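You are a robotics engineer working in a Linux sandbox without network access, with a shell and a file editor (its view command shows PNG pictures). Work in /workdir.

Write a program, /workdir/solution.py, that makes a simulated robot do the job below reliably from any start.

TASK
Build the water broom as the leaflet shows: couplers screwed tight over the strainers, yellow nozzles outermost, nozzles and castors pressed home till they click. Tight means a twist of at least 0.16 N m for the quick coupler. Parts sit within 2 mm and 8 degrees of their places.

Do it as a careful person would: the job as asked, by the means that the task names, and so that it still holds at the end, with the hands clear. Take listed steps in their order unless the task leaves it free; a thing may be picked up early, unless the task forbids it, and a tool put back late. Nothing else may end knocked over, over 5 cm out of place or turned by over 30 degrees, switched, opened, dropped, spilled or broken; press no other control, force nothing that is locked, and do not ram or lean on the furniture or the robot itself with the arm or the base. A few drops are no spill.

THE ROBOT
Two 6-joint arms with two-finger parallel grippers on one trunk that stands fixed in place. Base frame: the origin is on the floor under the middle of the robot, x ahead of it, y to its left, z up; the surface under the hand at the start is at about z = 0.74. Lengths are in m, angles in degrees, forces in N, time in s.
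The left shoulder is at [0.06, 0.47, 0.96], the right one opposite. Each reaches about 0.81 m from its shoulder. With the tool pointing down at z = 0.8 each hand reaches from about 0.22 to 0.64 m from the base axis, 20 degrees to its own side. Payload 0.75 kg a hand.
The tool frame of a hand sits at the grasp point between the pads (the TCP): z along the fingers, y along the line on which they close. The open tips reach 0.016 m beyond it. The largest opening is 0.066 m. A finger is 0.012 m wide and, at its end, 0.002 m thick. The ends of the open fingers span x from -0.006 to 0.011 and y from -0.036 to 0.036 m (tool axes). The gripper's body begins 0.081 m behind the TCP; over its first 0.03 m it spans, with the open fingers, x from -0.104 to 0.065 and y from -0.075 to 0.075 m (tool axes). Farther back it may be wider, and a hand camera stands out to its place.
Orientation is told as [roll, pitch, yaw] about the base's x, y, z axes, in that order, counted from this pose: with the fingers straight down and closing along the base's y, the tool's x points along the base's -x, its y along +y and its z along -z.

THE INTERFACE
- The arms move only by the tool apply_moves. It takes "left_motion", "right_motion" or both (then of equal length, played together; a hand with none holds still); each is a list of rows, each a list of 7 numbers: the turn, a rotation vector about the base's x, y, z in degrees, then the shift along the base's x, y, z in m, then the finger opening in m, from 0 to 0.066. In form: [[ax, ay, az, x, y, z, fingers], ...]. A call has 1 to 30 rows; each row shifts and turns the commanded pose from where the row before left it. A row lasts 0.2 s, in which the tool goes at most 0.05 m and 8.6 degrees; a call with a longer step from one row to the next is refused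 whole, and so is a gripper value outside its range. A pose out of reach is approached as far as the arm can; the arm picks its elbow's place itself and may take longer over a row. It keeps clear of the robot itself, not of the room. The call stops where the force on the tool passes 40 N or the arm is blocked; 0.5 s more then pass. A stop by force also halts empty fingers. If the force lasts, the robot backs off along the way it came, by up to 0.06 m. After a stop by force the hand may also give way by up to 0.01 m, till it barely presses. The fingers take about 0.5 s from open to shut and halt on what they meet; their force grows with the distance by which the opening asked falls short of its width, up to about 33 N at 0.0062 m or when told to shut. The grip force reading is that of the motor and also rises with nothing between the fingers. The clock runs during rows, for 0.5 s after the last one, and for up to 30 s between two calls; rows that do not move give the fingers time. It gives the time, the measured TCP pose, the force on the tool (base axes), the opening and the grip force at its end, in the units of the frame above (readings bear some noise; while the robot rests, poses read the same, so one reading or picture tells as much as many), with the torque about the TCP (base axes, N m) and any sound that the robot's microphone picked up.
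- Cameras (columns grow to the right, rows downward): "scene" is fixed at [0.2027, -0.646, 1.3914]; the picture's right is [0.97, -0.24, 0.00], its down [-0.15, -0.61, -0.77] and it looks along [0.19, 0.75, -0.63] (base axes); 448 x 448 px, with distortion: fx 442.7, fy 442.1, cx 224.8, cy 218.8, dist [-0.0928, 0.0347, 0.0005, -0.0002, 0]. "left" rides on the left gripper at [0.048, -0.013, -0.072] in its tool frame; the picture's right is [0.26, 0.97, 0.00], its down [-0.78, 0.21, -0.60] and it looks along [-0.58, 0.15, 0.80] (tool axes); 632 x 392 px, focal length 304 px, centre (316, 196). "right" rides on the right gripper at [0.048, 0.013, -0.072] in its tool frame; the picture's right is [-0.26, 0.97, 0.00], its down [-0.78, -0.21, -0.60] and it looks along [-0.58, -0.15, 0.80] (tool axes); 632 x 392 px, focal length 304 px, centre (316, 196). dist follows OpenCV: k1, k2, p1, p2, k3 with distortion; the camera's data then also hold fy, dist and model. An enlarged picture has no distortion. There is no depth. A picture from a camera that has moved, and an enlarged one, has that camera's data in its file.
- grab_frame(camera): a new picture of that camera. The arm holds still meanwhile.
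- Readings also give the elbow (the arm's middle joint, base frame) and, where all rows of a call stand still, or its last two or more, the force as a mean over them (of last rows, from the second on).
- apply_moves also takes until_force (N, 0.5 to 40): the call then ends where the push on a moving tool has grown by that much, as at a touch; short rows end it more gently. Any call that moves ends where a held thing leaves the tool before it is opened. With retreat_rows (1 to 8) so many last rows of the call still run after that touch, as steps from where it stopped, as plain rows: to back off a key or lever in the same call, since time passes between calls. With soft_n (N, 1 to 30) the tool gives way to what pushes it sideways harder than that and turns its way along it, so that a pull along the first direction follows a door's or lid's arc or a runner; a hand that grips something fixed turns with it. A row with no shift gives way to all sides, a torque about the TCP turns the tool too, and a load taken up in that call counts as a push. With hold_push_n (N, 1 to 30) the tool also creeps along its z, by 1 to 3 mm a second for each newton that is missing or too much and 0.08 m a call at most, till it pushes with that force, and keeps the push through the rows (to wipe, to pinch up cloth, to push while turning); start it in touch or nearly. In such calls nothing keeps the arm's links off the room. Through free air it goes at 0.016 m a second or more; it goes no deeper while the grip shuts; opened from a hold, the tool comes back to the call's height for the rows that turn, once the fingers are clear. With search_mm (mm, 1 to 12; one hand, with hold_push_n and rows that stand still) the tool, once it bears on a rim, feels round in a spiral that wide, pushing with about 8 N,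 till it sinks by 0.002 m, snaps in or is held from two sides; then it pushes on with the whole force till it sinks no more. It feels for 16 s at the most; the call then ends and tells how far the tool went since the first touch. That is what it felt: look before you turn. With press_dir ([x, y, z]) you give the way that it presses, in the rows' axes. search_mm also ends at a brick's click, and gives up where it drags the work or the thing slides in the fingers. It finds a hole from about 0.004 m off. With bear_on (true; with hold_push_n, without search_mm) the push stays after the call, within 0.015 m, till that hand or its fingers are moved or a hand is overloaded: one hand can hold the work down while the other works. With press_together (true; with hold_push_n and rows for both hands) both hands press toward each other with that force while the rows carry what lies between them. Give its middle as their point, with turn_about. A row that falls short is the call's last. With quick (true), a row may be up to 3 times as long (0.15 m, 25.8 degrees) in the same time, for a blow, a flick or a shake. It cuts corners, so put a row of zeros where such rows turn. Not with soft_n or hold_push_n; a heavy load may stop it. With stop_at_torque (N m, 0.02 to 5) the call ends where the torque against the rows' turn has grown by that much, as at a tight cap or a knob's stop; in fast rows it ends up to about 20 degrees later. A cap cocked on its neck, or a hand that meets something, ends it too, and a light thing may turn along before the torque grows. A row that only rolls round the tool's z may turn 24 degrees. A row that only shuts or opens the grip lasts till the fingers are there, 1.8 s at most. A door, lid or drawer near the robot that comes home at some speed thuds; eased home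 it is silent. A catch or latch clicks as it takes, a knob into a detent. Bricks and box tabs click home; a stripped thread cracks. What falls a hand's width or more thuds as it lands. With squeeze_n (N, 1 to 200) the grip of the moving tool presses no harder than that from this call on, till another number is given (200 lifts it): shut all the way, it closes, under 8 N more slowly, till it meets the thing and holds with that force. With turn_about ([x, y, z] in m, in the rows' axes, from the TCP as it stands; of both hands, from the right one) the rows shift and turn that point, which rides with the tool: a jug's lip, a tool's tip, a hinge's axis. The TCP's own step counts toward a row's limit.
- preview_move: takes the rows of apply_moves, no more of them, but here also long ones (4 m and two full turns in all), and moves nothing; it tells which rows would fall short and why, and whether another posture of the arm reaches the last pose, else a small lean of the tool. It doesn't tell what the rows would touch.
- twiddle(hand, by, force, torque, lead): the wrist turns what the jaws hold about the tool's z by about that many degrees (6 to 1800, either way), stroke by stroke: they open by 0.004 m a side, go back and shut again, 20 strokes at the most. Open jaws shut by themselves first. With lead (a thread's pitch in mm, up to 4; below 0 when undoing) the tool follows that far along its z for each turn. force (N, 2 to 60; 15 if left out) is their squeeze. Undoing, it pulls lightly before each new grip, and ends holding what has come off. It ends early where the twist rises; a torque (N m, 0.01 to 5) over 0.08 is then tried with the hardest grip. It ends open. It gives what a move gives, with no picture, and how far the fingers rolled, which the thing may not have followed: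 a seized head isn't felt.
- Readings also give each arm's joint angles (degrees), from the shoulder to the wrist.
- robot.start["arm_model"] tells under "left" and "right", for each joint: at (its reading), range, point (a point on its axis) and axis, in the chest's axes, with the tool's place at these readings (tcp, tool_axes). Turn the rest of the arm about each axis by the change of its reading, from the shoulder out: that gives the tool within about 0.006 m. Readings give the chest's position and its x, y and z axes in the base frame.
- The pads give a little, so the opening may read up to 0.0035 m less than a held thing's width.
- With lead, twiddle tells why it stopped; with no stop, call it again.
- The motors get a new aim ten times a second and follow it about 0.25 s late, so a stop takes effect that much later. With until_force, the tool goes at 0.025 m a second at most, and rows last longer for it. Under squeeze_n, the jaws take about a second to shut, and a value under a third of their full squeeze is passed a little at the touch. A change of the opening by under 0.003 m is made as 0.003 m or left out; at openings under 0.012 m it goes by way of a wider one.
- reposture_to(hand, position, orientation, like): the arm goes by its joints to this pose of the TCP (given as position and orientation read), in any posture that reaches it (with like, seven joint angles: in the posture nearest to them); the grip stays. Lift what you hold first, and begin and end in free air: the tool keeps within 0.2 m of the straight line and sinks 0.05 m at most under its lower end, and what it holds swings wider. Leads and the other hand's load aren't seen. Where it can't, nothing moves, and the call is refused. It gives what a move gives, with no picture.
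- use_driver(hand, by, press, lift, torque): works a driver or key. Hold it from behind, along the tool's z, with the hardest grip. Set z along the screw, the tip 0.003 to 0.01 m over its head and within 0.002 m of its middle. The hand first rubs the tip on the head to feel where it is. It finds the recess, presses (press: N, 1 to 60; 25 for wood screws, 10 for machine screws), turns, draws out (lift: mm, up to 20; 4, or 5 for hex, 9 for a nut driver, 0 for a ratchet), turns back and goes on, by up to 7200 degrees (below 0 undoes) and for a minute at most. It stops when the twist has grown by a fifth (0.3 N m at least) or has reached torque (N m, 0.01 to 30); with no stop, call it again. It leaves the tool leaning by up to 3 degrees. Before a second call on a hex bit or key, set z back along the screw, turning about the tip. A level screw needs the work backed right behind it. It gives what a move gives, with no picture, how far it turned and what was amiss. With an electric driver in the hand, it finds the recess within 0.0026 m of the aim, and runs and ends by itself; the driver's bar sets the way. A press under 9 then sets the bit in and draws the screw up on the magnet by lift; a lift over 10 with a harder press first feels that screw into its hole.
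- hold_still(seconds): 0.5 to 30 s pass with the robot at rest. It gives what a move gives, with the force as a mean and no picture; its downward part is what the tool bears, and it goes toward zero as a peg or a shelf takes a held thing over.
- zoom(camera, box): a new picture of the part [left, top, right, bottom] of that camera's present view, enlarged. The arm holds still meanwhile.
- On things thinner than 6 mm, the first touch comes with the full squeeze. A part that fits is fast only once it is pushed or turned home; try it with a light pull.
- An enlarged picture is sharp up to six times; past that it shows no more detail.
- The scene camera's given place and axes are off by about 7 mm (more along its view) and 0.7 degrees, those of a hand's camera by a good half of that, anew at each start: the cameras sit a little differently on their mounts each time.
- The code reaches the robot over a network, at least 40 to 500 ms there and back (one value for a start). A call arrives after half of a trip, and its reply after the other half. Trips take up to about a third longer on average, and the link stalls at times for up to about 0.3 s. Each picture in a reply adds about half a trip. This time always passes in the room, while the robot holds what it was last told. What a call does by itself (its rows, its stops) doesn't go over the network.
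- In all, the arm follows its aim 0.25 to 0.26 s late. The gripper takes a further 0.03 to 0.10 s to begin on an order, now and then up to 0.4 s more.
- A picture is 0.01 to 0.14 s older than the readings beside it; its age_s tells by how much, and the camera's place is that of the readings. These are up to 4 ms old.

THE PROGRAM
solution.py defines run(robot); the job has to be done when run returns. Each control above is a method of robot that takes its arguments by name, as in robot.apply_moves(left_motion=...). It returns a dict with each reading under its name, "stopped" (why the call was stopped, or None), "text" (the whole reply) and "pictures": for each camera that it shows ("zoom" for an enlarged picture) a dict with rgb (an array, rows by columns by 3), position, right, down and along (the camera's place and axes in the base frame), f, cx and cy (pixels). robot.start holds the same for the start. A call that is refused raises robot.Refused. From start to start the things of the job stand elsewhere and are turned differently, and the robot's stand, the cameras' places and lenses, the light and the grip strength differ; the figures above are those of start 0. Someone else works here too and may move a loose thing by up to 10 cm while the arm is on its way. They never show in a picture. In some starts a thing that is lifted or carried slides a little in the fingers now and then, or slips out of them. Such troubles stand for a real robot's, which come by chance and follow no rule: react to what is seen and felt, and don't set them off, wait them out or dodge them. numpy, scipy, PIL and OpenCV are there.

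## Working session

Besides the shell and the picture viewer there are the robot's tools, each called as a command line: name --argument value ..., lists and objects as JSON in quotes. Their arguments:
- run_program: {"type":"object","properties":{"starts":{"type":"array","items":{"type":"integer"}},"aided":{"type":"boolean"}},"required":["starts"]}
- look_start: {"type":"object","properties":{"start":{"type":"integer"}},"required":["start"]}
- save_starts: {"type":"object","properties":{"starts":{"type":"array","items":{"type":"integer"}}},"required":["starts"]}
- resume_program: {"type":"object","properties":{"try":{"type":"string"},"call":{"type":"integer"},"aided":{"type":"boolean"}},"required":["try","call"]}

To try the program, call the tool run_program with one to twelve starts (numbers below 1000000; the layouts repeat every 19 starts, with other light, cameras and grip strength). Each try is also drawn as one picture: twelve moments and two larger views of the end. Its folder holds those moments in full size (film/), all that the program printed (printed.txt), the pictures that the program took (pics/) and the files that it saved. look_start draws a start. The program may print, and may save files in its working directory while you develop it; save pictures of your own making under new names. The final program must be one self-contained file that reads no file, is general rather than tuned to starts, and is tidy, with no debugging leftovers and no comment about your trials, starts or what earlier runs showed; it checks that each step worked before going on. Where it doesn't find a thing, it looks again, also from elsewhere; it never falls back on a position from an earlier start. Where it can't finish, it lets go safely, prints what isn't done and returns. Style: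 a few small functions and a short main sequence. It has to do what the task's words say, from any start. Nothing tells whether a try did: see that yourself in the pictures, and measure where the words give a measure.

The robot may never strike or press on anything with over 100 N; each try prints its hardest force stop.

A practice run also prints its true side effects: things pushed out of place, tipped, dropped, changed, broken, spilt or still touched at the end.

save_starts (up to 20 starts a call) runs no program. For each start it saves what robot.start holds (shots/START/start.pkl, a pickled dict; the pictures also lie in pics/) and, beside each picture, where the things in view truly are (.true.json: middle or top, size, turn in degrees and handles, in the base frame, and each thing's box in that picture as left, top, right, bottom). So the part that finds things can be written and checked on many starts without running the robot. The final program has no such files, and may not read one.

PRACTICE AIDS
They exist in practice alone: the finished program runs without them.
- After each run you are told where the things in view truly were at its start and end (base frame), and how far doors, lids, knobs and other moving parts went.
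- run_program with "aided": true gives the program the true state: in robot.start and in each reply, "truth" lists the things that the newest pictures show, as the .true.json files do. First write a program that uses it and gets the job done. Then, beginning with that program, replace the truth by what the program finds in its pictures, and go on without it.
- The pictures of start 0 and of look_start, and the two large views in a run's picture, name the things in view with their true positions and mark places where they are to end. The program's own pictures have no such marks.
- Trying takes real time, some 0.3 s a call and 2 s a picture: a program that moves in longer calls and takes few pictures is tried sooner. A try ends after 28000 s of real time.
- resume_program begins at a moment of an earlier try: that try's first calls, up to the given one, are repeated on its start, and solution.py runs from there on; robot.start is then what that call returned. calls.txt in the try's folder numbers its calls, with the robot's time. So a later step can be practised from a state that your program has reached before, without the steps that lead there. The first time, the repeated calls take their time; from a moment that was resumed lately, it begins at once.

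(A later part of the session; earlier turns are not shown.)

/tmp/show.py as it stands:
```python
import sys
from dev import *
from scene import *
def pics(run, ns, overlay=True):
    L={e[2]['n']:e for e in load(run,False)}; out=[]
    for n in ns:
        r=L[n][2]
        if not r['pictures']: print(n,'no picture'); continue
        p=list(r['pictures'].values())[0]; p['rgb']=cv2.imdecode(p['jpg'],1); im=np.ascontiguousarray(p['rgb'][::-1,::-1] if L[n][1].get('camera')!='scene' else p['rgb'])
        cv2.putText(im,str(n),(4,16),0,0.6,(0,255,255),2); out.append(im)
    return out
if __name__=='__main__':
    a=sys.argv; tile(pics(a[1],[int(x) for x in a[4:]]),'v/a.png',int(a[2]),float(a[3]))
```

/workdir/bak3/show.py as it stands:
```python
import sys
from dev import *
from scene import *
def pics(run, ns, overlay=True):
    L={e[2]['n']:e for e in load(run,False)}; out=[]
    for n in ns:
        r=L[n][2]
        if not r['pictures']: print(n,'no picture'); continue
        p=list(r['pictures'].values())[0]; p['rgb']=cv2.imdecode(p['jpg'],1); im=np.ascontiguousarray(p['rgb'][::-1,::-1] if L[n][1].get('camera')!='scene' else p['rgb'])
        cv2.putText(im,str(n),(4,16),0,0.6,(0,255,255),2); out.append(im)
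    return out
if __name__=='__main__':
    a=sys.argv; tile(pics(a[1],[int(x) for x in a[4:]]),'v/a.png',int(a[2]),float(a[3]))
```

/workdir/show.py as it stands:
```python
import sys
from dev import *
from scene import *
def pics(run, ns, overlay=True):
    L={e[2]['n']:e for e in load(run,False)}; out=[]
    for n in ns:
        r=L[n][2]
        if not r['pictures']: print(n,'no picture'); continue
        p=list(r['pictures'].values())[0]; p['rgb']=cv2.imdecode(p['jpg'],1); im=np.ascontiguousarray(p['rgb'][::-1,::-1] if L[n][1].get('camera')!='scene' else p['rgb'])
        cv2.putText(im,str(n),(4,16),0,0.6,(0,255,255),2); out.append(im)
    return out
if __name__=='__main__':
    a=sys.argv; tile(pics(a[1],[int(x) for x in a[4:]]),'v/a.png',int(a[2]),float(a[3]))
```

```bash
cd /workdir && cat task.py arm.py models.py
```

```text
from plan import *


# ---------------------------------------------------------------- getting about and finding things

class Stuck(Exception):
    """The job cannot go on."""


class Mishap(Stuck):
    """Something went wrong that another try may mend."""


LOOKOUTS = (-0.05, -0.22), (-0.22, -0.2), (-0.22, -0.05), (-0.22, 0.08), (-0.22, 0.25), (-0.05, 0.28), (-0.05, 0.12)


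def overview(arm, point, distance=0.33):
    """A tool pose from which the camera sees a point of the table as steeply as the arm's reach allows."""
    for tilt in range(-20, 50, 5):
        R = tool_axes(arm.bearing(point), tilt * DEG)
        T = pose(point - R @ apply(arm.mount, unit(np.array([0.03, -0.27, 1])) * distance), R)
        if arm.ease(T) > 5:
            break
    return T


class Survey:
    """The two arms and what is known of the parts."""

    def __init__(self, robot):
        self.arms = [Arm(robot, "left"), Arm(robot, "right")]
        self.parts, self.hints, self.rounds = [], [], 0

    def ceiling(self):
        held = [arm.held for arm in self.arms]
        return 0.03 + max([PIN_TOP * MM] + [p.centre[2] + p.kind.height / 2 for p in self.parts if p not in held])

    def go(self, arm, T, opening=None):
        """Parks the other arm, and brings this one to T over everything."""
        for other in self.arms:
            if other is not arm and not other.parked:
                self.park(other)
        arm.error = np.zeros(6)
        arm.follow(arm.travel(T, self.ceiling(), opening), rest=True)
        miss = gap(T, arm.tool)
        say('  go', arm.hand, T[:3, 3] * 1e3, 'miss', miss * U6, 'q', arm.q / DEG)
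        if np.linalg.norm(miss[:3]) > 12 * DEG or np.linalg.norm(miss[3:]) > 0.035:
            raise Mishap(f"the {arm.hand} hand did not get to its place")

    def park(self, arm):
        arm.follow(arm.travel(arm.root @ pose((0.23, 0, 0.09), DOWN), self.ceiling()))
        arm.parked = True

    def see_bench(self, arm, points, middle, reach):
        """Looks at the points in turn till the bench shows within reach of middle. Gives its pose from the camera."""
        for point in points:
            self.go(arm, overview(arm, np.array([*point, 0])))
            pic, camera = arm.picture(), arm.camera
            fingers = (fingers_shape(arm.width), inv(arm.mount), MM)
            free = ~outline(pic, fingers[0].corners, fingers[1], 4)
            poses = [pose((*middle, 0), turn(UP * a * DEG)) for a in range(-12, 13, 3)]
            shifts = grid((-reach[0], reach[0]), (-reach[1], reach[1]), 0.005)
            fits = [fit([pic], [(BENCH, PLACE)], inv(camera) @ T, spread(3, 6), [fingers], reaches=(6, 3, 3))
                    for T in likeliest(pic, camera, BENCH, poses, shifts, free, 4)]
            T, share, count, _ = max(fits, key=lambda f: (f[1] - 0.5) * f[2])
            say('bench', arm.hand, share, count, (camera @ T)[:3, 3] * 1e3)
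            if share > 0.68 and count > 500:
                return T
        raise Stuck("the spray bar was not found")

    def find_bench(self):
        """Finds the bench, whose frame is used from then on, and lets each arm learn where it stands."""
        left, right = self.arms
        T = self.see_bench(left, [(0.5, 0.08), (0.47, 0.16), (0.45, 0)], (0.57, 0.07), (0.12, 0.2))
        origin = (left.camera @ T)[:3, 3] * [1, 1, 0]
        for arm in self.arms:
            arm.root = shifted(arm.root, -origin)
        left.learn(inv(T) @ inv(left.mount))
        self.scan(left)
        T = self.see_bench(right, [(-0.05, -0.08), (-0.08, -0.16), (-0.1, 0)], (0, 0), (0.06, 0.06))
        right.learn(inv(T) @ inv(right.mount))
        self.scan(right)

    def scan(self, arm):
        """Adds the parts that the camera shows now and that are not well known yet."""
        view = View(arm, self.parts)
        for colour, point in view.spots():
            kinds = [kind for kind in KINDS if kind.colour == colour or (colour, kind) == ("brass", YELLOW)]
            size = kinds[0].height
            known = any(p.kind in kinds and p.score > LIKELY and p.distance(point) < 0.5 * size + 0.002 for p in self.parts)
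            if not known and view.shows(point + UP * 0.012, 0.6 * size):
                score, kind, T = view.identify(kinds, point)
                say('  spot', colour, point * 1e3, round(float(score), 2), kind and (kind.name, Part(kind, T).centre * 1e3, T[:3, 2] * 10))
                if score > POSSIBLE:
                    self.note(Part(kind, T, score))

    def note(self, part):
        """Keeps a sighting unless there is a better one of the same thing, and drops needless doubtful ones."""
        rivals = [p for p in self.parts if p.distance(part.centre) < (0.022 if p.kind is part.kind is CASTOR else 0.012)]
        if all(not p.seated and p.score < part.score for p in rivals):
            self.parts[:] = [p for p in self.parts if p not in rivals] + [part]
        self.parts[:] = [p for p in self.parts if p.score > LIKELY or self.known(p.kind) < KINDS[p.kind]]

    def known(self, kind):
        return sum(p.kind is kind and p.score > LIKELY for p in self.parts)

    def forget(self, part, *places):
        """Drops a part that is no longer where it was, and notes where to look for it first."""
        self.parts.remove(part)
        self.hints = [place[:2] for place in (part.centre, *places)] + self.hints

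    def hunt(self, kinds):
        """Looks over the bench till all parts of the kinds are known, each time from other places."""
        offset = heading(2.4 * self.rounds)[:2] * 0.05 * (self.rounds > 0)
        points, self.hints = self.hints + [offset + point for point in LOOKOUTS], []
        for point in points:
            if all(self.known(kind) >= KINDS[kind] for kind in kinds):
                break
            arm = min(self.arms, key=lambda a: np.linalg.norm(a.root[:2, 3] - point))
            self.go(arm, overview(arm, np.array([*point, 0]), 0.33 - 0.04 * (self.rounds % 2)), WIDE)
            self.scan(arm)
        self.rounds += 1
from see import *


# ---------------------------------------------------------------- the arms

UPPER_ARM, FOREARM, HAND = 0.306, 0.300, 0.1997
WIDE = 0.066
SAG = 0.005
JOINT_LOW, JOINT_HIGH = np.array([-120, -50, 27, -172, 6, -172]), np.array([120, 78, 160, 172, 122, 172])
DOWN = np.diag([-1.0, 1, -1])
SLACK = np.array([0.3, 0.65, 0.3, 0.15, 0.15, 0.3]) * DEG
STIFFNESS = np.array([150, 350, 380, 50, 55, 30])
TRUNK, TRUNK_RADIUS = np.array([-0.05, 0, -0.18]), 0.165
FIRST_DOUBT = np.r_[np.array([1, 0.7, 0.9, 2.5, 2, 2.5, 0.4, 0.4, 1.2]) * DEG, 0.025, 0.025, 0.004, spread(0.6, 2).diagonal()]
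JITTER = np.array([0.1, 0.12, 0.12, 0.1, 0.1, 0.15]) * DEG


def forward(q):
    """The tool's pose from the shoulder."""
    R = turn(UP * q[0]) @ turn(EY * q[1])
    elbow = UPPER_ARM * R[:, 2]
    R = R @ turn(EY * q[2])
    wrist = elbow + FOREARM * R[:, 2]
    R = R @ turn(UP * q[3]) @ turn(EY * q[4]) @ turn(UP * q[5])
    return pose(wrist + HAND * R[:, 2], R)


def inverse(T):
    """The joint angles for a tool pose, with the elbow up and the wrist bent forward."""
    v = T[:3, 3] - HAND * T[:3, 2]
    bend = np.arccos(np.clip((v @ v - UPPER_ARM ** 2 - FOREARM ** 2) / (2 * UPPER_ARM * FOREARM), -1, 1))
    lift = angle(v, UP) - np.arctan2(FOREARM * np.sin(bend), UPPER_ARM + FOREARM * np.cos(bend))
    waist = np.arctan2(v[1], v[0])
    R = (turn(UP * waist) @ turn(EY * (lift + bend))).T @ T[:3, :3]
    return np.array([waist, lift, bend, np.arctan2(R[1, 2], R[0, 2]), np.arccos(np.clip(R[2, 2], -1, 1)),
                     np.arctan2(R[2, 1], -R[2, 0])])


def tool_axes(azimuth, tilt):
    """The tool leaning from straight down toward azimuth, with its camera underneath."""
    return turn(UP * azimuth) @ turn(-EY * tilt) @ DOWN


class Arm:
    """One arm. Its poses are in the bench's frame. What its camera sees of the bench teaches it where its shoulder
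    is (root), how its joints and its hand are off their readings (offsets, bias), and what error is left just now."""

    def __init__(self, robot, hand):
        self.robot, self.hand = robot, hand
        self.side = 1 if hand == "left" else -1
        self.shoulder = np.array([0.06, 0.47 * self.side, 0.96])
        self.root, self.offsets, self.bias = pose(self.shoulder - UP * 0.74), np.zeros(6), np.eye(4)
        self.doubt, self.error, self.lag = np.diag(FIRST_DOUBT ** 2), np.zeros(6), np.zeros(6)
        self.opening, self.held, self.grip, self.parked, self.clicks = WIDE, None, None, False, 0
        self.table = None
        self.take_in(robot.start)
        self.aim = self.q
        first = Picture(robot.start["pictures"][hand])
        self.told_mount = inv(forward(self.q)) @ shifted(first.read, -self.shoulder)
        self.mount = find_mount(first, self.told_mount, self.width)

    def take_in(self, reply):
        axes = Rotation.from_euler("xyz", reply[self.hand + "_orientation"], degrees=True).as_matrix() @ DOWN
        self.q = inverse(pose(reply[self.hand + "_position"] - self.shoulder, axes))
        self.width, self.reply = reply[self.hand + "_width"], reply

    @property
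    def tool(self):
        return self.pose_at(self.q)

    @property
    def camera(self):
        return self.tool @ self.mount

    def pose_at(self, q):
        return nudged(self.root @ forward(q + self.offsets) @ self.bias, self.error)

    def joints(self, T):
        return inverse(inv(self.root) @ nudged(T, -self.error) @ inv(self.bias)) - self.offsets

    def jacobian(self):
        tool = self.tool
        return np.array([gap(self.pose_at(self.q + d * 1e-4), tool) / 1e-4 for d in np.eye(6)]).T

    def sensitivity(self):
        """How the tool moves with the offsets, the root and the bias."""
        tool, by_root = self.tool, np.eye(6)
        by_root[3:, :3] = np.cross(np.eye(3), tool[:3, 3] - self.root[:3, 3]).T
        return np.c_[self.jacobian(), by_root, np.kron(np.eye(2), tool[:3, :3])]

    def sway(self):
        """How far the tool may be from where it is reckoned to be."""
        J = self.sensitivity()
        return np.linalg.cholesky(J @ self.doubt @ J.T + spread(0.6, 2) ** 2)

    def learn(self, tool, information=None):
        """Takes in where the tool was seen to be, by a Kalman step if the sighting's information is given."""
        self.error = np.zeros(6)
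        if information is not None:
            J = self.sensitivity()
            noise = np.linalg.inv(information + np.eye(6)) + spread(0.5, 1.3) ** 2
            gain = self.doubt @ J.T @ np.linalg.inv(J @ self.doubt @ J.T + noise)
            step = gain @ gap(tool, self.tool)
            self.offsets, self.root = self.offsets + step[:6], nudged(self.root, step[6:12])
            self.bias = self.bias @ nudged(np.eye(4), step[12:])
            self.doubt = self.doubt - gain @ J @ self.doubt + np.diag(FIRST_DOUBT ** 2) * 1e-4
        self.error = gap(tool, self.tool)

    def bearing(self, point):
        return np.arctan2(*(point - self.root[:3, 3])[1::-1])

    def ease(self, T):
        """How many degrees the joints keep from their limits, a stretched elbow and a straight wrist at T,
        or how many mm the gripper keeps from the trunk, whichever is less."""
        q = self.joints(T) / DEG
        out, _, up = (apply(T, BODY_CORNERS) - self.root[:3, 3] - TRUNK).T
        return min(np.minimum(q - JOINT_LOW, JOINT_HIGH - q).min(), (np.hypot(out, up.clip(0)).min() - TRUNK_RADIUS) / MM)

    def send(self, rows, **options):
        """Plays rows, and tells whether all were played. A stop leaves the aim where the hand is, which is too low."""
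        self.parked = False
        for i in range(0, len(rows), 30):
            self.take_in(self.robot.apply_moves(**{self.hand + "_motion": rows[i:i + 30]}, **options))
            self.clicks += any(word in str(self.reply.get("heard")) for word in ("snap", "click"))
            if self.reply["stopped"]:
                self.aim, self.lag = self.q, self.joints(shifted(self.tool, -UP * SAG)) - self.q
                return False
        return True

    def follow(self, path, rest=False, onward=False):
        """Goes through path, a list of joint angles, or of finger openings to take up on the way. Each aim leads
        by the joint's slack the way it is moving; with rest it is taken back at the end, lest the joint creep on.
        With onward it counts from the last aim, which a hand that bears on something has not reached."""
        q, lag, aims = self.aim if onward else self.q, self.lag, []
        aim, rows = forward(q + lag), []
        lag = lag.clip(-SLACK, SLACK)
        for step in path if np.ndim(path[0]) else [q] + path:
            if np.ndim(step):
                lag, q = np.where(np.abs(step - q) > 0.01 * DEG, np.sign(step - q) * SLACK, lag), step
            else:
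                self.opening = float(step)
            aims.append((q + lag, self.opening))
        if rest:
            aims, lag = aims + [aims[-1], aims[-1], (q, self.opening)], 0 * lag
        for angles, opening in aims:
            step, aim = gap(forward(angles), aim), forward(angles)
            n = int(max(np.linalg.norm(step[:3]) / (8.5 * DEG), np.linalg.norm(step[3:]) / 0.049)) + 1
            rows += [[*(step[:3] / DEG / n).tolist(), *(step[3:] / n).tolist(), opening]] * n
        self.aim, self.lag = q, lag
        return self.send(rows)

    def seek(self):
        """Lowers a held part, feeling round for its hole, till it bears. A search that runs out keeps pushing;
        a stop on force ends that."""
        self.follow(self.line(shifted(self.tool, -UP * 0.004), 0.0021))
        if self.send([[0.0] * 7] * 10, hold_push_n=3, search_mm=4, press_dir=[0, 0, -1]):
            self.send([[0, 0, 0, 0, 0, -0.004, 0]] * 5, until_force=1)

    def bear(self, T, point, force):
        """Stays at T and presses straight down through point, aiming each joint as far on as it will give."""
        load = np.r_[np.cross(point - T[:3, 3], -UP), -UP] * force
        aim = self.joints(T) + self.jacobian().T @ load / STIFFNESS
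        return self.follow([(self.aim + aim) / 2, aim, aim], onward=True)

    def twist(self, point):
        """The torque on the tool about the upright through point."""
        force, torque = (np.array(self.reply[f"{self.hand}_{name}"]) for name in ("force", "torque"))
        return (torque + np.cross(self.tool[:3, 3] - point, force))[2]

    def line(self, T, step=0.02, start=None):
        """A straight path to T."""
        start = self.tool if start is None else start
        way = gap(T, start)
        n = int(max(np.linalg.norm(way[:3]) / (7 * DEG), np.linalg.norm(way[3:]) / step)) + 1
        return [self.joints(nudged(start, way * k / n)) for k in range(1, n + 1)]

    def swing(self, q0, q1):
        """A path by the joints from q0 to q1."""
        poses = [forward(q) for q in np.linspace(q0, q1, 9)]
        steps = np.array([gap(a, b) for a, b in zip(poses[1:], poses)])
        n = int(8 * max(np.linalg.norm(steps[:, :3], axis=1).max() / (8 * DEG),
                        np.linalg.norm(steps[:, 3:], axis=1).max() / 0.04)) + 1
        return list(np.linspace(q0, q1, n + 1)[1:])

    def travel(self, T, ceiling, opening=None):
        """A path to T that rises over the height ceiling, takes up the opening, crosses, and comes straight down."""
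        body = hand_points(self.opening)[::3]
        if self.held:
            body = np.r_[body, apply(self.grip, np.vstack(self.held.kind.shape.corners))]

        def shortfall(pose_):
            return max(0, ceiling - apply(pose_, body)[:, 2].min())

        up, over = (shifted(P, UP * shortfall(P)) for P in (self.tool, T))
        across = self.swing(self.joints(up), self.joints(over))
        for q in across[:-1]:
            P = self.pose_at(q)
            q[1] -= shortfall(P) / np.linalg.norm(P[:3, 3] - self.root[:3, 3])
        return self.line(up, 0.025) + [opening] * (opening is not None) + across + self.line(T, 0.02, over)

    def correction(self, T, tolerance):
        """How far off T the tool is, in tolerances, and the joint angles that should do better. A big joint
        steps too coarsely for small errors, so it is left alone where the others can do without it."""
        miss, J, options = gap(T, self.tool) / tolerance, self.jacobian() / tolerance[:, None], []
        for big in np.ndindex(2, 2, 2):
            A = J * np.r_[big, 1, 1, 1]
            step = np.linalg.solve(A.T @ A + np.eye(6) / (8 * DEG) ** 2, A.T @ miss)
            options.append((np.sum((miss - A @ step) ** 2) + np.sum((A * JITTER) ** 2), self.q + step))
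        return np.abs(miss).max(), min(options, key=lambda o: o[0])[1]

    def settle(self, T, tolerance, tries=5):
        for _ in range(tries):
            miss, q = self.correction(T, tolerance)
            if miss < 1:
                return True
            self.follow([q], rest=True)
        return self.correction(T, tolerance)[0] < 1

    def picture(self):
        pic = Picture(self.robot.grab_frame(camera=self.hand)["pictures"][self.hand])
        self.q = inverse(shifted(pic.read @ inv(self.told_mount), -self.shoulder))
        return pic

    def enlarged(self, pic, point, radius):
        """An enlarged part of the present view pic, round a ball."""
        seen = apply(inv(self.camera), point)
        half = np.clip(radius * pic.f / max(seen[2], 0.02) / pic.size[1], 1 / 12, 1 / 2) * pic.size
        middle = np.clip(pic.project(seen), half, pic.size - half)
        box = [int(round(v)) for v in (*(middle - half), *(middle + half))]
        return Picture(self.robot.zoom(camera=self.hand, box=box)["pictures"]["zoom"])
from geo import *


# ---------------------------------------------------------------- the things, in mm; a part's z is up when it is fitted

def chamfered(r, z0, z1, c0, c1):
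    return [(r - c0, z0), (r, z0 + c0), (r, z1 - c1), (r - c1, z1)]


def strainer_shape():
    stem, head = [(3.5, 0), (4.7, 1.3), (4.7, 11)], chamfered(6.7, 11, 20.2, 0.2, 1)
    return Shape(0.7).lathe(stem, stem[:2]).lathe(head, [*head[1:], (3.45, 20.2)])


def coupler_shape():
    shape = Shape(0.9).prism(circle(14, 0, 6), circle(14, 12.85, 6)).ring(9.1, 0)
    shape.lathe([(10.9, 12.85), (10.9, 16.75)], [(10.9, 12.85)])
    return shape.lathe([(12.85, 16.75), (12.85, 34.8), (12.2, 35.5)], [(12.85, 16.75), (12.2, 35.5), (6.85, 35.5)])


def nozzle_shape():
    plug, head = [(4.3, 0), (5.5, 1.2), (5.5, 13)], chamfered(10.5, 13, 26.15, 0.85, 1)
    return Shape(0.8).lathe(plug, [*plug, (5.5, 5.15), (5.5, 8.2)]).lathe(head, [*head, (8.3, 26.15)])


def spacer_shape():
    body = [(10.9, 0), (10.9, 13.7)]
    return Shape(0.8).lathe(body, [*body, (6.37, 0), (6.37, 13.7)])


def castor_shape():
    shape = Shape(1.2).lathe([(10.9, 0), (10.9, 21.2)], [(10.9, 0), (7.05, 0)])
    shape.lathe([(12.4, 21.2), (12.4, 25.3)], [(12.4, 21.2)])
    tyre = chamfered(19, -8.45, 8.45, 2.5, 2.5)
    shape.lathe(tyre, [*tyre[1:3], (12, -8.45), (12, 8.45)], T=pose((3, 0, 48.25), turn(EX * np.pi / 2)))
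    shape.box((-10.95, 10.95), (-11.4, 11.4), (25.3, 27.3), rims=(0,), sides=False)
    cheek = [(-10.95, 27.3), (10.95, 27.3), (8.8, 50.5), (3, 55.8), (-2.8, 50.5)]
    for side in (-1, 1):
        shape.prism(*([(x, side * y, z) for x, z in cheek] for y in (8.45, 11.4)), rims=(1,), sides=False)
    return shape


PORTS, PINS = (-84.3, -28.1, 28.1, 84.3), (-150, 150)
BAR_TOP, PORT_TOP, PIN_TOP = 33, 44.8, 65.9


def bench_shape():
    """The bar in its fixture and what stands round it. The origin is on the table under the bar's middle."""
    shape = Shape(1.5).box((-35.6, 36.4), (-189.7, 189.7), (0, 6.3))
    shape.box((-14.9, 14.9), (-168.7, 168.7), (6.3, BAR_TOP), rims=()).line((14.9, -168, BAR_TOP), (14.9, 168, BAR_TOP))
    for side in (-1, 1):
        shape.line((-14, side * 168.7, BAR_TOP), (14, side * 168.7, BAR_TOP))
        shape.box((-14.9, 14.9), (side * 170.5, side * 181.3), (6.3, 21.2))
        for front in (-1, 1):
            shape.box((front * 15.7, front * 26.1), (side * 104.5, side * 132), (6.3, 21.2))
    for y in PORTS:
        port = [(8.6, BAR_TOP), (8.6, PORT_TOP - 1.1), (8.3, PORT_TOP - 0.85)]
        shape.lathe(port, [port[0], (7.6, PORT_TOP), (5.15, PORT_TOP - 0.8)], (0, y))
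    for y in PINS:
        pin = [(5.9, BAR_TOP), (5.9, PIN_TOP - 1.6), (4.45, PIN_TOP)]
        shape.lathe(pin, pin, (0, y))
    for side in (-1, 1):
        shape.box((-180.8, -88.7), (side * 33, side * 217), (0, 17))
        shape.lathe([(5, 17), (5, 29)], [(5, 17)], (-110.5, side * 194))
        for y in (56, 102, 148, 194):
            shape.ring(5.3, 17, (-158.6, side * y))
    shape.box((-27, 17), (377, 421), (0, 20))
    return shape


def finger_section(opening, back):
    """The corners (x, y, z) of the cross-section of the +y finger so many mm behind its tip."""
    k, inner = min(back, 72) / 16, 0.515 * opening / MM - 0.1
    near, far, y0, y1 = 6 + 3.3 * k, -4.3 - 5 * k, inner + 1.25 * k, inner + 1.65 + 6.6 * k
    return np.array([(x, y, 16 - back) for x, y in ((near, y0), (far, y0), (far, y1), (near, y1))])


def fingers_shape(opening):
    shape = Shape(0.7)
    for side in (-1, 1):
        tip, mid, root = (finger_section(opening, back) * [1, side, 1] for back in (0, 16, 72))
        shape.solid(np.r_[tip, root + np.outer([1, 0, 0, 1], [4, 0, 0])]).line(tip[0], tip[3], 4).line(tip[0], tip[1], 12)
        shape.line(tip[1], mid[1], 20).line(tip[3], mid[3], 20)
    return shape


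def surroundings_shape():
    """Room to stay out of: scrap dish, piston, valve, brass inlet and leaflets."""
    shape = Shape()
    for xs, ys, top in (((-212, -117), (310, 458), 28), ((-15, 5), (389, 409), 110), ((-110, 10), (465, 620), 150),
                        ((15, 60), (-10, 10), 32)):
        shape.solid([(x, y, z) for x in xs for y in ys for z in (0, top)])
    return shape.solid([(x, y, z) for x, z in ((60, 0), (160, 280), (400, 0)) for y in (-300, 700)])


BODY = (((-30, -75, -115), (30, 75, -81)), ((28, -27, -98), (66, 27, -68)), ((-105, -25, -145), (-30, 25, -90)),
        ((-35, -40, -230), (35, 40, -115)))


BODY_CORNERS = np.array([corner for box in BODY for corner in itertools.product(*zip(*box))]) * MM


def hand_points(opening):
    """Points all over the gripper, in the tool's frame."""
    pts = []
    for back in (0, 2, 5, 9, 14, 20, 27, 35, 44, 54, 65, 76, 88):
        corners = finger_section(opening, back)
        for a, b in zip(corners, np.roll(corners, 1, 0)):
            row = np.linspace(a, b, int(np.linalg.norm(b - a) / (3 + back / 10)) + 2)[1:]
            pts += [row, row * [1, -1, 1]]
    for lo, hi in BODY:
        axes = [np.linspace(a, b, int((b - a) / 12) + 2) for a, b in zip(lo, hi)]
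        block = np.stack(np.meshgrid(*axes), -1).reshape(-1, 3)
        pts.append(block[(np.isclose(block, lo) | np.isclose(block, hi)).any(1)])
    return np.vstack(pts) * MM
```

```bash
cd /workdir && cat geo.py see.py rec.py ck.py t14.py t15.py
```

```text
import collections
import functools
import itertools

import cv2
import numpy as np
from scipy.spatial import ConvexHull
from scipy.spatial.transform import Rotation

MM = 1e-3
DEG = np.pi / 180
EX, EY, UP = np.eye(3)


# ---------------------------------------------------------------- rigid poses (4 x 4 matrices)

def unit(v):
    return v / np.maximum(np.linalg.norm(v, axis=-1, keepdims=True), 1e-12)


def turn(rotvec):
    return cv2.Rodrigues(np.asarray(rotvec, float))[0]


def rotvec(R):
    return Rotation.from_matrix(R).as_rotvec()


def angle(a, b):
    return np.arccos(np.clip(np.dot(unit(a), unit(b)), -1, 1))


def pose(p=(0, 0, 0), R=np.eye(3)):
    T = np.eye(4)
    T[:3, :3], T[:3, 3] = R, p
    return T


def inv(T):
    return pose(-T[:3, :3].T @ T[:3, 3], T[:3, :3].T)


def apply(T, pts):
    return np.asarray(pts) @ T[:3, :3].T + T[:3, 3]


def shifted(T, d):
    return pose(T[:3, 3] + d, T[:3, :3])


def nudged(T, x):
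    """T turned by x[:3] about its own origin and shifted by x[3:], both in the outer axes."""
    return pose(T[:3, 3] + x[3:], turn(x[:3]) @ T[:3, :3])


def gap(A, B):
    """The nudge that takes B to A."""
    return np.r_[rotvec(A[:3, :3] @ B[:3, :3].T), A[:3, 3] - B[:3, 3]]


def about(point, rv):
    """The rotation rv about a point."""
    R = turn(rv)
    return pose(point - R @ point, R)


def frame(p, z, x=EX):
    """A pose at p with the given z axis and its x axis as near x as can be."""
    z = unit(np.asarray(z, float))
    y = np.cross(z, x)
    y = unit(y if np.linalg.norm(y) > 1e-3 else np.cross(z, EY))
    return pose(p, np.c_[np.cross(y, z), y, z])


def heading(a):
    return np.array([np.cos(a), np.sin(a), 0.0])


# ---------------------------------------------------------------- shapes

def circle(r, z, n=24, at=(0, 0), phase=0.0):
    a = phase + np.arange(n) * 2 * np.pi / n
    return np.c_[at[0] + r * np.cos(a), at[1] + r * np.sin(a), np.full(n, z)]


class Shape:
    """Convex solids, and the edges by which they are known in a picture. Built in mm, kept in m."""

    def __init__(self, step=1.5):
        self.step = step
        self.solids, self.corners, self.tubes = [], [], []
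        self.pts, self.dirs = np.zeros((0, 3)), np.zeros((0, 3))

    def solid(self, corners):
        corners = np.asarray(corners, float) * MM
        self.solids.append(np.unique(ConvexHull(corners).equations.round(7), axis=0))
        self.corners.append(corners)
        return self

    def mark(self, pts, dirs):
        self.pts, self.dirs = np.r_[self.pts, pts * MM], np.r_[self.dirs, unit(dirs)]
        return self

    def line(self, a, b, n=None):
        a, b = np.array(a, float), np.array(b, float)
        n = n or max(2, round(np.linalg.norm(b - a) / self.step))
        return self.mark(a + np.outer((np.arange(n) + 0.5) / n, b - a), np.tile(b - a, (n, 1)))

    def ring(self, r, z, at=(0, 0), T=np.eye(4)):
        n = max(16, round(2 * np.pi * r / self.step))
        return self.mark(apply(T, circle(r, z, n, at)), circle(1, 0, n, phase=np.pi / 2) @ T[:3, :3].T)

    def lathe(self, profile, rings=(), at=(0, 0), T=np.eye(4)):
        """A convex turned solid with the profile [(r, z), ...]; rings are the (r, z) of its sharp edges."""
        self.solid(apply(T, np.vstack([circle(r, z, 20, at) for r, z in profile])))
        for (r0, z0), (r1, z1) in zip(profile, profile[1:]):
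            if r0 == r1:
                self.tubes.append((*apply(T, [(*at, z0), (*at, z1)]) * MM, r0 * MM))
        for r, z in rings:
            self.ring(r, z, at, T)
        return self

    def prism(self, bottom, top, rims=(0, 1), sides=True):
        bottom, top = np.array(bottom, float), np.array(top, float)
        self.solid(np.r_[bottom, top])
        for i in range(len(top)):
            for k in rims:
                self.line((bottom, top)[k][i - 1], (bottom, top)[k][i])
            if sides:
                self.line(bottom[i], top[i])
        return self

    def box(self, xs, ys, zs, **kw):
        plan = [(xs[0], ys[0]), (xs[1], ys[0]), (xs[1], ys[1]), (xs[0], ys[1])]
        return self.prism(*([(*c, z) for c in plan] for z in zs), **kw)

    def edges(self, eye):
        """Points and directions of the sharp edges and of the outlines seen from eye."""
        pts, dirs = [self.pts], [self.dirs]
        for a, b, r in self.tubes:
            axis, n = unit(b - a), max(2, round(np.linalg.norm(b - a) / MM / self.step))
            out = eye - a - axis * ((eye - a) @ axis)
            cos = r / max(np.linalg.norm(out), 1e-9)
            if cos < 0.9:
                for side in (-1, 1):
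                    rim = r * (cos * unit(out) + side * np.sqrt(1 - cos * cos) * np.cross(axis, unit(out)))
                    pts.append(a + rim + np.outer((np.arange(n) + 0.5) / n, b - a))
                    dirs.append(np.tile(axis, (n, 1)))
        return np.vstack(pts), np.vstack(dirs)

    def hides(self, pts, eye, grow=-0.1 * MM):
        """Which points lie behind a solid, seen from eye."""
        hidden = np.zeros(len(pts), bool)
        for planes in self.solids:
            start = planes[:, :3] @ eye + planes[:, 3] - grow
            rate = (pts - eye) @ planes[:, :3].T
            t = -start / np.where(np.abs(rate) < 1e-12, 1e-12, rate)
            enter = np.where(rate < 0, t, 0).max(1)
            hidden |= enter < np.where(rate >= 0, t, 1).min(1).clip(None, 1)
        return hidden

    def distance(self, pts):
        """Roughly how far each point is from the shape; below 0 inside."""
        return np.min([(pts @ p[:, :3].T + p[:, 3]).max(1) for p in self.solids], axis=0)


# ---------------------------------------------------------------- pictures and edge fitting

class Picture:
    """A pinhole picture; its camera frame has x to the right, y down and z along the view."""

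    def __init__(self, data):
        self.rgb, self.f, self.centre = np.asarray(data["rgb"]), data["f"], np.array([data["cx"], data["cy"]]) - 0.5
        axes = Rotation.from_matrix(np.c_[data["right"], data["down"], data["along"]]).as_matrix()
        self.read = pose(data["position"], axes)
        self.size = np.array(self.rgb.shape[1::-1])
        self.smooth = cv2.GaussianBlur(self.rgb.astype(np.float32), (0, 0), 0.8)
        self.nearest = None

    def project(self, pts):
        return self.centre + self.f * pts[..., :2] / np.maximum(pts[..., 2:], 1e-3)

    def ray(self, uv):
        uv = (np.asarray(uv, float) - self.centre) / self.f
        return np.concatenate([uv, np.ones_like(uv[..., :1])], -1)

    def inside(self, uv, border=3):
        return ((uv > border) & (uv < self.size - 1 - border)).all(-1)

    def sample(self, uv, image=None):
        flat = uv.reshape(len(uv), -1, 2).astype(np.float32)
        out = cv2.remap(self.smooth if image is None else image, flat, None, cv2.INTER_LINEAR,
                        borderMode=cv2.BORDER_REPLICATE)
        return out.reshape(uv.shape[:-1] + out.shape[2:])

    def nearest_edges(self):
        """For eight directions and every pixel, the nearest edge pixel of about that direction."""
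        if self.nearest is None:
            gx, gy = (cv2.Sobel(np.sqrt(self.smooth + 8) * 20, cv2.CV_32F, *d) for d in ((1, 0), (0, 1)))
            best = np.argmax(gx * gx + gy * gy, 2)[..., None]
            gx, gy = (np.take_along_axis(g, best, 2)[..., 0] for g in (gx, gy))
            edge = cv2.Canny(gx.astype(np.int16), gy.astype(np.int16), 20, 40, L2gradient=True) > 0
            way = np.arctan2(gy, gx) * 8 / np.pi
            self.nearest = np.full((8, *edge.shape, 2), -999, np.int16)
            for k in range(8):
                mask = edge & (np.abs((way - k + 4) % 8 - 4) < 0.9)
                if mask.any():
                    labels = cv2.distanceTransformWithLabels((~mask).astype(np.uint8), cv2.DIST_L2, 3,
                                                             labelType=cv2.DIST_LABEL_PIXEL)[1]
                    self.nearest[k] = np.argwhere(mask)[:, ::-1][labels - 1]
        return self.nearest


class Trace:
    """The visible edge points of posed shapes in one picture, and how they move with a nudge about pivot."""

    def __init__(self, pic, things, pivot, screens=(), spacing=3.0):
        pts, dirs, steps = [], [], []
        for shape, T in things:
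            p, d = shape.edges(inv(T)[:3, 3])
            pts.append(apply(T, p))
            dirs.append(d @ T[:3, :3].T)
            steps.append(np.full(len(p), shape.step * MM))
        pts, dirs, steps = np.vstack(pts), np.vstack(dirs), np.concatenate(steps)
        uv = pic.project(pts)
        along = pic.project(pts + dirs * steps[:, None]) - uv
        dense = np.cumsum(np.minimum(np.linalg.norm(along, axis=1) / spacing, 1)) // 1
        keep = np.flatnonzero((np.diff(dense, prepend=0) > 0) & pic.inside(uv) & (pts[:, 2] > 0.02))
        for shape, T, grow in [(*t, -0.1 * MM) for t in things] + list(screens):
            keep = keep[~shape.hides(apply(inv(T), pts[keep]), inv(T)[:3, 3], grow)]
        self.pic, self.pts, self.uv = pic, pts[keep], uv[keep]
        self.along = unit(along[keep])
        self.normal = self.along[:, ::-1] * [-1, 1]
        moves = np.concatenate([np.cross(np.eye(3)[:, None], self.pts - pivot),
                                np.broadcast_to(np.eye(3)[:, None], (3, len(keep), 3))])
        depth = self.pts[:, 2:]
        self.flow = (pic.f * (moves[..., :2] - moves[..., 2:] * self.pts[:, :2] / depth) / depth).transpose(1, 2, 0)
        self.rate = np.einsum("nc,nck->nk", self.normal, self.flow)

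    def chamfer(self, xs):
        """For a batch of nudges: the way across to the nearest like edge, and the distance to it."""
        uv = self.uv + np.einsum("nck,mk->mnc", self.flow, xs, optimize=True)
        cell = np.clip(np.rint(uv).astype(int), 0, self.pic.size - 1)
        way = np.rint(np.arctan2(self.normal[:, 1], self.normal[:, 0]) * 8 / np.pi).astype(int) % 8
        d = self.pic.nearest_edges()[way, cell[..., 1], cell[..., 0]] - uv
        return (d * self.normal).sum(2), np.sqrt((d * d).sum(2))

    def peaks(self, reach):
        """Places and strengths of the edges that cross each point's normal within reach pixels."""
        offsets = np.arange(-reach - 2, reach + 3)
        strip = (self.uv[:, None, None] + offsets[:, None, None] * self.normal[:, None, None]
                 + np.array([-1.5, 0, 1.5])[:, None] * self.along[:, None, None])
        colour = np.sqrt(self.pic.sample(strip) + 8).mean(2) * 20
        slope = np.linalg.norm(colour[:, 2:] - colour[:, :-2], axis=2) / 2
        before, mid, after = slope[:, :-2], slope[:, 1:-1], slope[:, 2:]
        fine = (after - before) / np.maximum(2 * (2 * mid - before - after), 1e-6)
        return offsets[2:-2] + fine.clip(-0.5, 0.5), ((mid >= before) & (mid > after)) * mid ** 2 / (mid ** 2 + 30)


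def search(trace, spread, tries=120):
    """The nudge within about spread (a 6 x k matrix of standard deviations) that lays the trace on edges."""
    rate = trace.rate @ spread
    z = np.random.default_rng(0).normal(size=(tries, spread.shape[1]))
    z[0] = 0
    for sigma in (8, 8, 6, 5, 4, 3, 3, 2, 2, 1.5):
        across, far = trace.chamfer(z @ spread.T)
        w = 0.05 / sigma ** 2 / (1 + (far / sigma) ** 2) ** 2
        H = (w[:, None] * rate.T) @ rate + np.eye(z.shape[1])
        z += np.linalg.solve(H, ((w * across) @ rate - z)[..., None])[..., 0]
    far = trace.chamfer(z @ spread.T)[1]
    return spread @ z[np.argmax(np.exp(-far ** 2 / 4.5).sum(1) - 0.004 * len(rate) * (z * z).sum(1))]


def polish(traces, spread, so_far, reach):
    """Sub-pixel fit. Gives the nudge, the share of points that found an edge, and the fit's information."""
    rate = np.vstack([t.rate for t in traces])
    places, strength = (np.vstack(v) for v in zip(*(t.peaks(reach) for t in traces)))
    A, z0, z = rate @ spread, np.linalg.pinv(spread) @ so_far, np.zeros(spread.shape[1])
    for sigma in np.geomspace(reach / 2, 0.8, 8):
        miss = places - (A @ z)[:, None]
        like = strength * np.exp(-0.5 * (miss / sigma) ** 2)
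        share = like / (like.sum(1, keepdims=True) + 0.15)
        w = share.sum(1) * 0.2 / sigma ** 2
        z += np.linalg.solve((A.T * w) @ A + np.eye(len(z)), A.T @ (share * miss).sum(1) * 0.2 / sigma ** 2 - z - z0)
    found = (strength * (np.abs(places - (A @ z)[:, None]) < 1.5)).max(1)
    return spread @ z, found.mean(), (rate.T * w) @ rate
from models import *


def spread(turning, shifting):
    return np.diag(np.r_[np.ones(3) * turning * DEG, np.ones(3) * shifting * MM])


def fit(pics, things, T, freedom, screens=(), rough=True, reaches=(6, 3)):
    """Fits things, posed relative to T in the camera's frame, to the pictures' edges.
    Gives the pose, the share of edge points that were found, their number, and the fit's information."""
    def traces(x):
        moved = nudged(T, x)
        found = [Trace(pic, [(s, moved @ A) for s, A in things], moved[:3, 3], screens) for pic in pics]
        return [t for t in found if len(t.uv) >= 10]

    x, share, information = np.zeros(6), 0.0, np.zeros((6, 6))
    for reach in [None] * rough + list(reaches):
        seen = traces(x)
        if not seen:
            return T, 0.0, 0, information
        if reach is None:
            x = search(seen[-1], freedom)
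        else:
            step, share, information = polish(seen, freedom, x, reach)
            x = x + step
    return nudged(T, x), share, sum(len(t.uv) for t in seen), information


def find_mount(pic, told, opening):
    """Where the camera truly sits on the gripper, from its view of the fingertips."""
    fingers = [(fingers_shape(opening), np.eye(4))]
    fits = [fit([pic], fingers, shifted(inv(told), np.array([dx, dy, 0]) * MM), spread(0.1, 3))
            for dx in (-4, 0, 4) for dy in (-4, 0, 4)]
    return inv(max(fits, key=lambda f: f[1])[0])


def likeliest(pic, camera, shape, poses, shifts, free, count, sigma=3.0):
    """Of the poses, each moved by each of the shifts, so many unlike ones that lie best on the picture's edges.
    free marks the pixels that the fingers do not hide."""
    found = []
    for T in poses:
        eye = apply(inv(T), camera[:3, 3])
        pts, dirs = shape.edges(eye)
        keep = np.arange(0, len(pts), len(pts) // 500 + 1)
        keep = keep[~shape.hides(pts[keep], eye)]
        seen = inv(camera) @ T
        pts, dirs = apply(seen, pts[keep]), dirs[keep] @ seen[:3, :3].T
        along = pic.project(pts + dirs * MM) - pic.project(pts)
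        way = np.rint(np.arctan2(along[:, 0], -along[:, 1]) * 8 / np.pi).astype(int) % 8
        uv = pic.project(pts + (shifts @ camera[:3, :3])[:, None])
        u, v = np.moveaxis(np.clip(np.rint(uv).astype(int), 0, pic.size - 1), 2, 0)
        far = ((pic.nearest_edges()[way, v, u] - uv) ** 2).sum(2)
        score = ((np.exp(-far / (2 * sigma ** 2)) - 0.3) * (free[v, u] & pic.inside(uv))).mean(1)
        found += [(score[k], shifted(T, shifts[k])) for k in np.argsort(-score)[:5 * count]]
    best = []
    for score, T in sorted(found, key=lambda f: -f[0]):
        if len(best) < count and all(np.abs(gap(T, B) / spread(25, 15).diagonal()).max() > 1 for B in best):
            best.append(T)
    return best


def outline(pic, solids, T, grow=0):
    """The pixels that convex solids, posed by T in the camera's frame, cover."""
    mask = np.zeros(pic.rgb.shape[:2], np.uint8)
    for corners in solids:
        pts = apply(T, corners)
        if pts[:, 2].max() > 0.01:
            hull = cv2.convexHull(np.rint(pic.project(pts).clip(-2e4, 2e4)).astype(np.int32))
            cv2.fillConvexPoly(mask, hull, 1)
    return cv2.dilate(mask, np.ones((2 * grow + 1,) * 2, np.uint8)) > 0


def grid(xs, ys, step):
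    x, y = np.meshgrid(np.arange(*xs, step), np.arange(*ys, step))
    return np.c_[x.ravel(), y.ravel(), 0 * x.ravel()]
import pickle, time, os
np.set_printoptions(linewidth=200, suppress=True, precision=1)
U6 = np.array([1 / DEG] * 3 + [1e3] * 3)
class Rec:
    def __init__(s, robot):
        s.r = robot; s.start = robot.start; s.Refused = robot.Refused; s.f = open('log.pk', 'wb'); s.n = 0; s.truth = None
        s.note('start', {}, robot.start)
    def note(s, n, k, r, dt=0):
        r = dict(r); r['pictures'] = {c: dict(p, rgb=None, jpg=cv2.imencode('.jpg', p['rgb'], [cv2.IMWRITE_JPEG_QUALITY, 97])[1]) for c, p in r.get('pictures', {}).items()}
        r['n'] = s.n; r['arms'] = {a.hand: (a.tool, a.q, a.mount, a.width, a.held and a.held.kind.name, a.grip) for a in JOB.arms} if JOB else None
        s.truth = r.get('truth') or s.truth; s.time = r.get('time') or getattr(s, 'time', 0)
        pickle.dump((n, k, r, dt), s.f); s.f.flush()
    def __getattr__(s, n):
        f = getattr(s.r, n)
        def g(**k):
            t = time.time(); r = f(**k); s.n += 1; s.note(n, k, r, time.time() - t)
            for line in r.get('text', '').split('\n'):
                if n not in ('grab_frame', 'zoom') and not line.startswith(('time', 'left_', 'right_', 'chest', 'left joints', 'right joints')) and line.strip(): say('   TEXT', line[:110])
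            return r
        return g
JOB = None
def say(*a):
    print(f'[{REC.n} {REC.time:.0f}]', *a, file=LOG, flush=True)
def checkpoint(job, label):
    say('checkpoint', label)
    arms = [{k: (job.parts.index(v) if k == 'held' and v is not None else v) for k, v in vars(a).items() if k not in ('robot', 'reply')} for a in job.arms]
    pickle.dump(dict(n=REC.n, arms=arms, parts=[dict(vars(p), kind=p.kind.name) for p in job.parts],
                     rest={k: [(a.name, b) for a, b in v] if k == 'to_do' else v for k, v in vars(job).items() if k not in ('arms', 'parts', 'robot')}), open(f'ck_{label}.pkl', 'wb'))
def restore(robot, run, label):
    S = pickle.load(open(f'/workdir/runs/{run}/ck_{label}.pkl', 'rb')); job = Job.__new__(Job); REC.n = S['n']
    job.parts = []; job.arms = []; vars(job).update(S['rest']); job.robot = robot
    job.to_do = [([k for k in KINDS if k.name == a][0], b) for a, b in job.to_do]
    for d in S['parts']:
        p = Part([k for k in KINDS if k.name == d['kind']][0], d['T']); vars(p).update({k: v for k, v in d.items() if k != 'kind'}); job.parts.append(p)
    for d in S['arms']:
        a = Arm.__new__(Arm); vars(a).update(d); a.robot = robot; a.reply = robot.start; a.held = None if d['held'] is None else job.parts[d['held']]; job.arms.append(a)
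    return job
def begin(robot, resume=None):
    global REC, LOG, JOB
    LOG = open('say.txt', 'w'); REC = Rec(robot)
    JOB = restore(REC, *resume) if resume else Job(REC)
    return JOB
from work import *
import pickle,time,sys
np.set_printoptions(linewidth=200,suppress=True,precision=1)
KN={k.name:k for k in KINDS}
def loadck(run,k):
    S=pickle.load(open(f'runs/{run}/ck_{k}.pkl','rb')); parts=[];arms=[]
    for d in S['parts']:
        p=Part(KN[d['kind']],d['T']); vars(p).update({k:v for k,v in d.items() if k!='kind'}); parts.append(p)
    for d in S['arms']:
        a=Arm.__new__(Arm); vars(a).update(d); a.held=None; arms.append(a)
    return arms,parts,[(KN[a],b) for a,b in S['rest']['to_do']]
import glob,json
from mont import load
TN={'jet strainer':STRAINER,'quick coupler':COUPLER,'yellow nozzle':YELLOW,'green nozzle':GREEN,'height spacer':SPACER,'swivel castor':CASTOR}
SURV={s:('027' if s in(1,4,6,12) else '029' if s>15 else '028')+f'_start{s}' for s in range(19)}
def truth(s):
    out={}
    for f in glob.glob(f'shots/{s}/pics/*.true.json'):
        for t in json.load(open(f))['things']: out[(t['name'],tuple(t['centre']))]=t
    return list(out.values())
def origin(arms):
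    g=np.mean([a.shoulder-a.root[:3,3] for a in arms],0)
    return np.array([0.55+0.05*round((g[0]-0.55)/0.05),-0.005+0.05*round((g[1]+0.005)/0.05),0.74])
from ck import *
for s in range(19):
    arms,parts,_=loadck(SURV[s],0); T=truth(s); o=origin(arms); used=set(); out=[]
    for t in T:
        if t['name'] in TN:
            c=np.array(t['centre'])-o; cand=[p for p in parts if p.kind is TN[t['name']] and p.distance(c)<0.015]
            if not cand: out.append(f"MISSING {t['name']} {c*1e3} tilt {t.get('tilt')}"); continue
            p=cand[0]; used.add(id(p)); tilt=np.arccos(np.clip(p.T[2,2],-1,1))/DEG; tt=t.get('tilt',0) or 0
            if np.linalg.norm(p.centre-c)>0.006 or min(abs(tilt-tt),abs(180-tilt-tt))>9 or p.score<0.86: out.append(f"{p.kind.name} {c*1e3} err {(p.centre-c)*1e3} tilt {tilt:.0f} vs {tt} score {p.score:.2f}")
    out+=[f'EXTRA {p.kind.name} {p.centre*1e3} {p.score:.2f}' for p in parts if id(p) not in used]
    print(s,o[:2]*1e3,*out,sep=' | ')
from ck import *
import cv2
def redo(run,n,kinds,point):
    L={e[2]['n']:e for e in load(run,False)}; k,r=L[n][1:3]; p=r['pictures']['zoom']; p['rgb']=cv2.imdecode(p['jpg'],1); pic=Picture(p)
    tool,q,mount,w,_,_=r['arms'][k['camera']]; arms=loadck(run,0)[0]; arm=[a for a in arms if a.hand==k['camera']][0]
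    fingers=(fingers_shape(w),inv(mount),MM); C=tool@mount; t=time.time()
    s,kind,T=recognise(pic,C,kinds,np.array(point)*MM,arm.table,~outline(pic,fingers[0].corners,fingers[1],int(pic.f/70)),[fingers,(BENCH,inv(C),-MM)])
    print(run,n,round(s,2),kind.name,Part(kind,T).centre*1e3,T[:3,2]*10,T[2,:3]*10,round(time.time()-t,1))
redo('028_start10',19,[CASTOR],(-79.8,-231.9,0)); redo('028_start10',26,[CASTOR],(-68.8,-235.7,0)); redo('028_start10',44,[CASTOR],(-70.7,-230.9,0)); redo('028_start10',32,[CASTOR],(-235,140,0))
for n,p in ((28,(-195.2,148.9,0)),(35,(-197.3,147.4,0)),(54,(-194.6,147.5,0)),(57,(-196,144,0)),(74,(-196,148,0)),(43,(-188,-72,0))): redo('029_start17',n,[COUPLER,YELLOW],p)
redo('027_start6',10,[CASTOR],(-80,155,0))
```

View /workdir/start0/pics/000_scene.png

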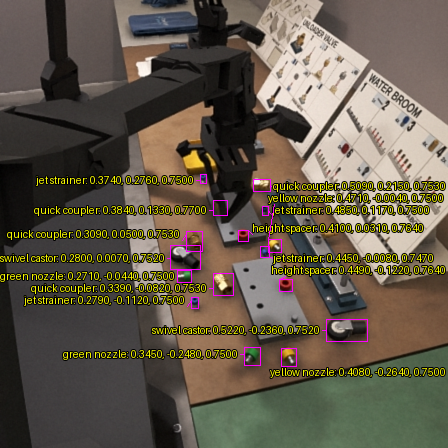

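```bash
cd /workdir && export OMP_NUM_THREADS=1 OPENBLAS_NUM_THREADS=1; time python3 t15.py; python3 show.py 027_start6 1 1 10
```

```text
028_start10 19 1.03 castor [ -80.9 -233.1   14.2] [9.2 3.8 0.7] [10.  -0.1  0.7] 2.5
028_start10 26 0.97 castor [ -80.5 -233.    13.3] [9.2 3.8 1. ] [10. -0.  1.] 2.8
028_start10 44 0.98 castor [ -80.7 -232.7   13.5] [9.2 3.8 0.8] [10.  -0.1  0.8] 2.1
028_start10 32 0.92 castor [-234.6  163.3   11.7] [ 1.   9.9 -0.3] [-0.  10.  -0.3] 2.6
029_start17 28 0.99 coupler [-194.7  147.6   21. ] [7.  3.2 6.4] [-7.7 -0.   6.4] 4.7
029_start17 35 0.98 coupler [-195.1  148.    19.8] [7.1 3.2 6.3] [-7.8  0.   6.3] 5.8
029_start17 54 0.99 coupler [-194.4  146.9   20.8] [7.1 3.2 6.3] [-7.8 -0.   6.3] 5.5
029_start17 57 1.01 coupler [-194.1  146.4   19.4] [7.1 3.2 6.3] [-7.8  0.   6.3] 5.3
029_start17 74 0.99 coupler [-194.7  147.8   20.5] [7.1 3.2 6.3] [-7.8  0.   6.3] 5.1
029_start17 43 0.89 coupler [-203.3  -85.9   11.4] [-9.6 -2.7  0.4] [-10.   -0.    0.4] 2.9
027_start6 10 0.64 castor [-62.5 162.9  15.8] [-9.2 -1.8  3.4] [-1.   9.3  3.4] 8.9
real	0m48.843s
user	0m48.231s
sys	0m0.191s
```

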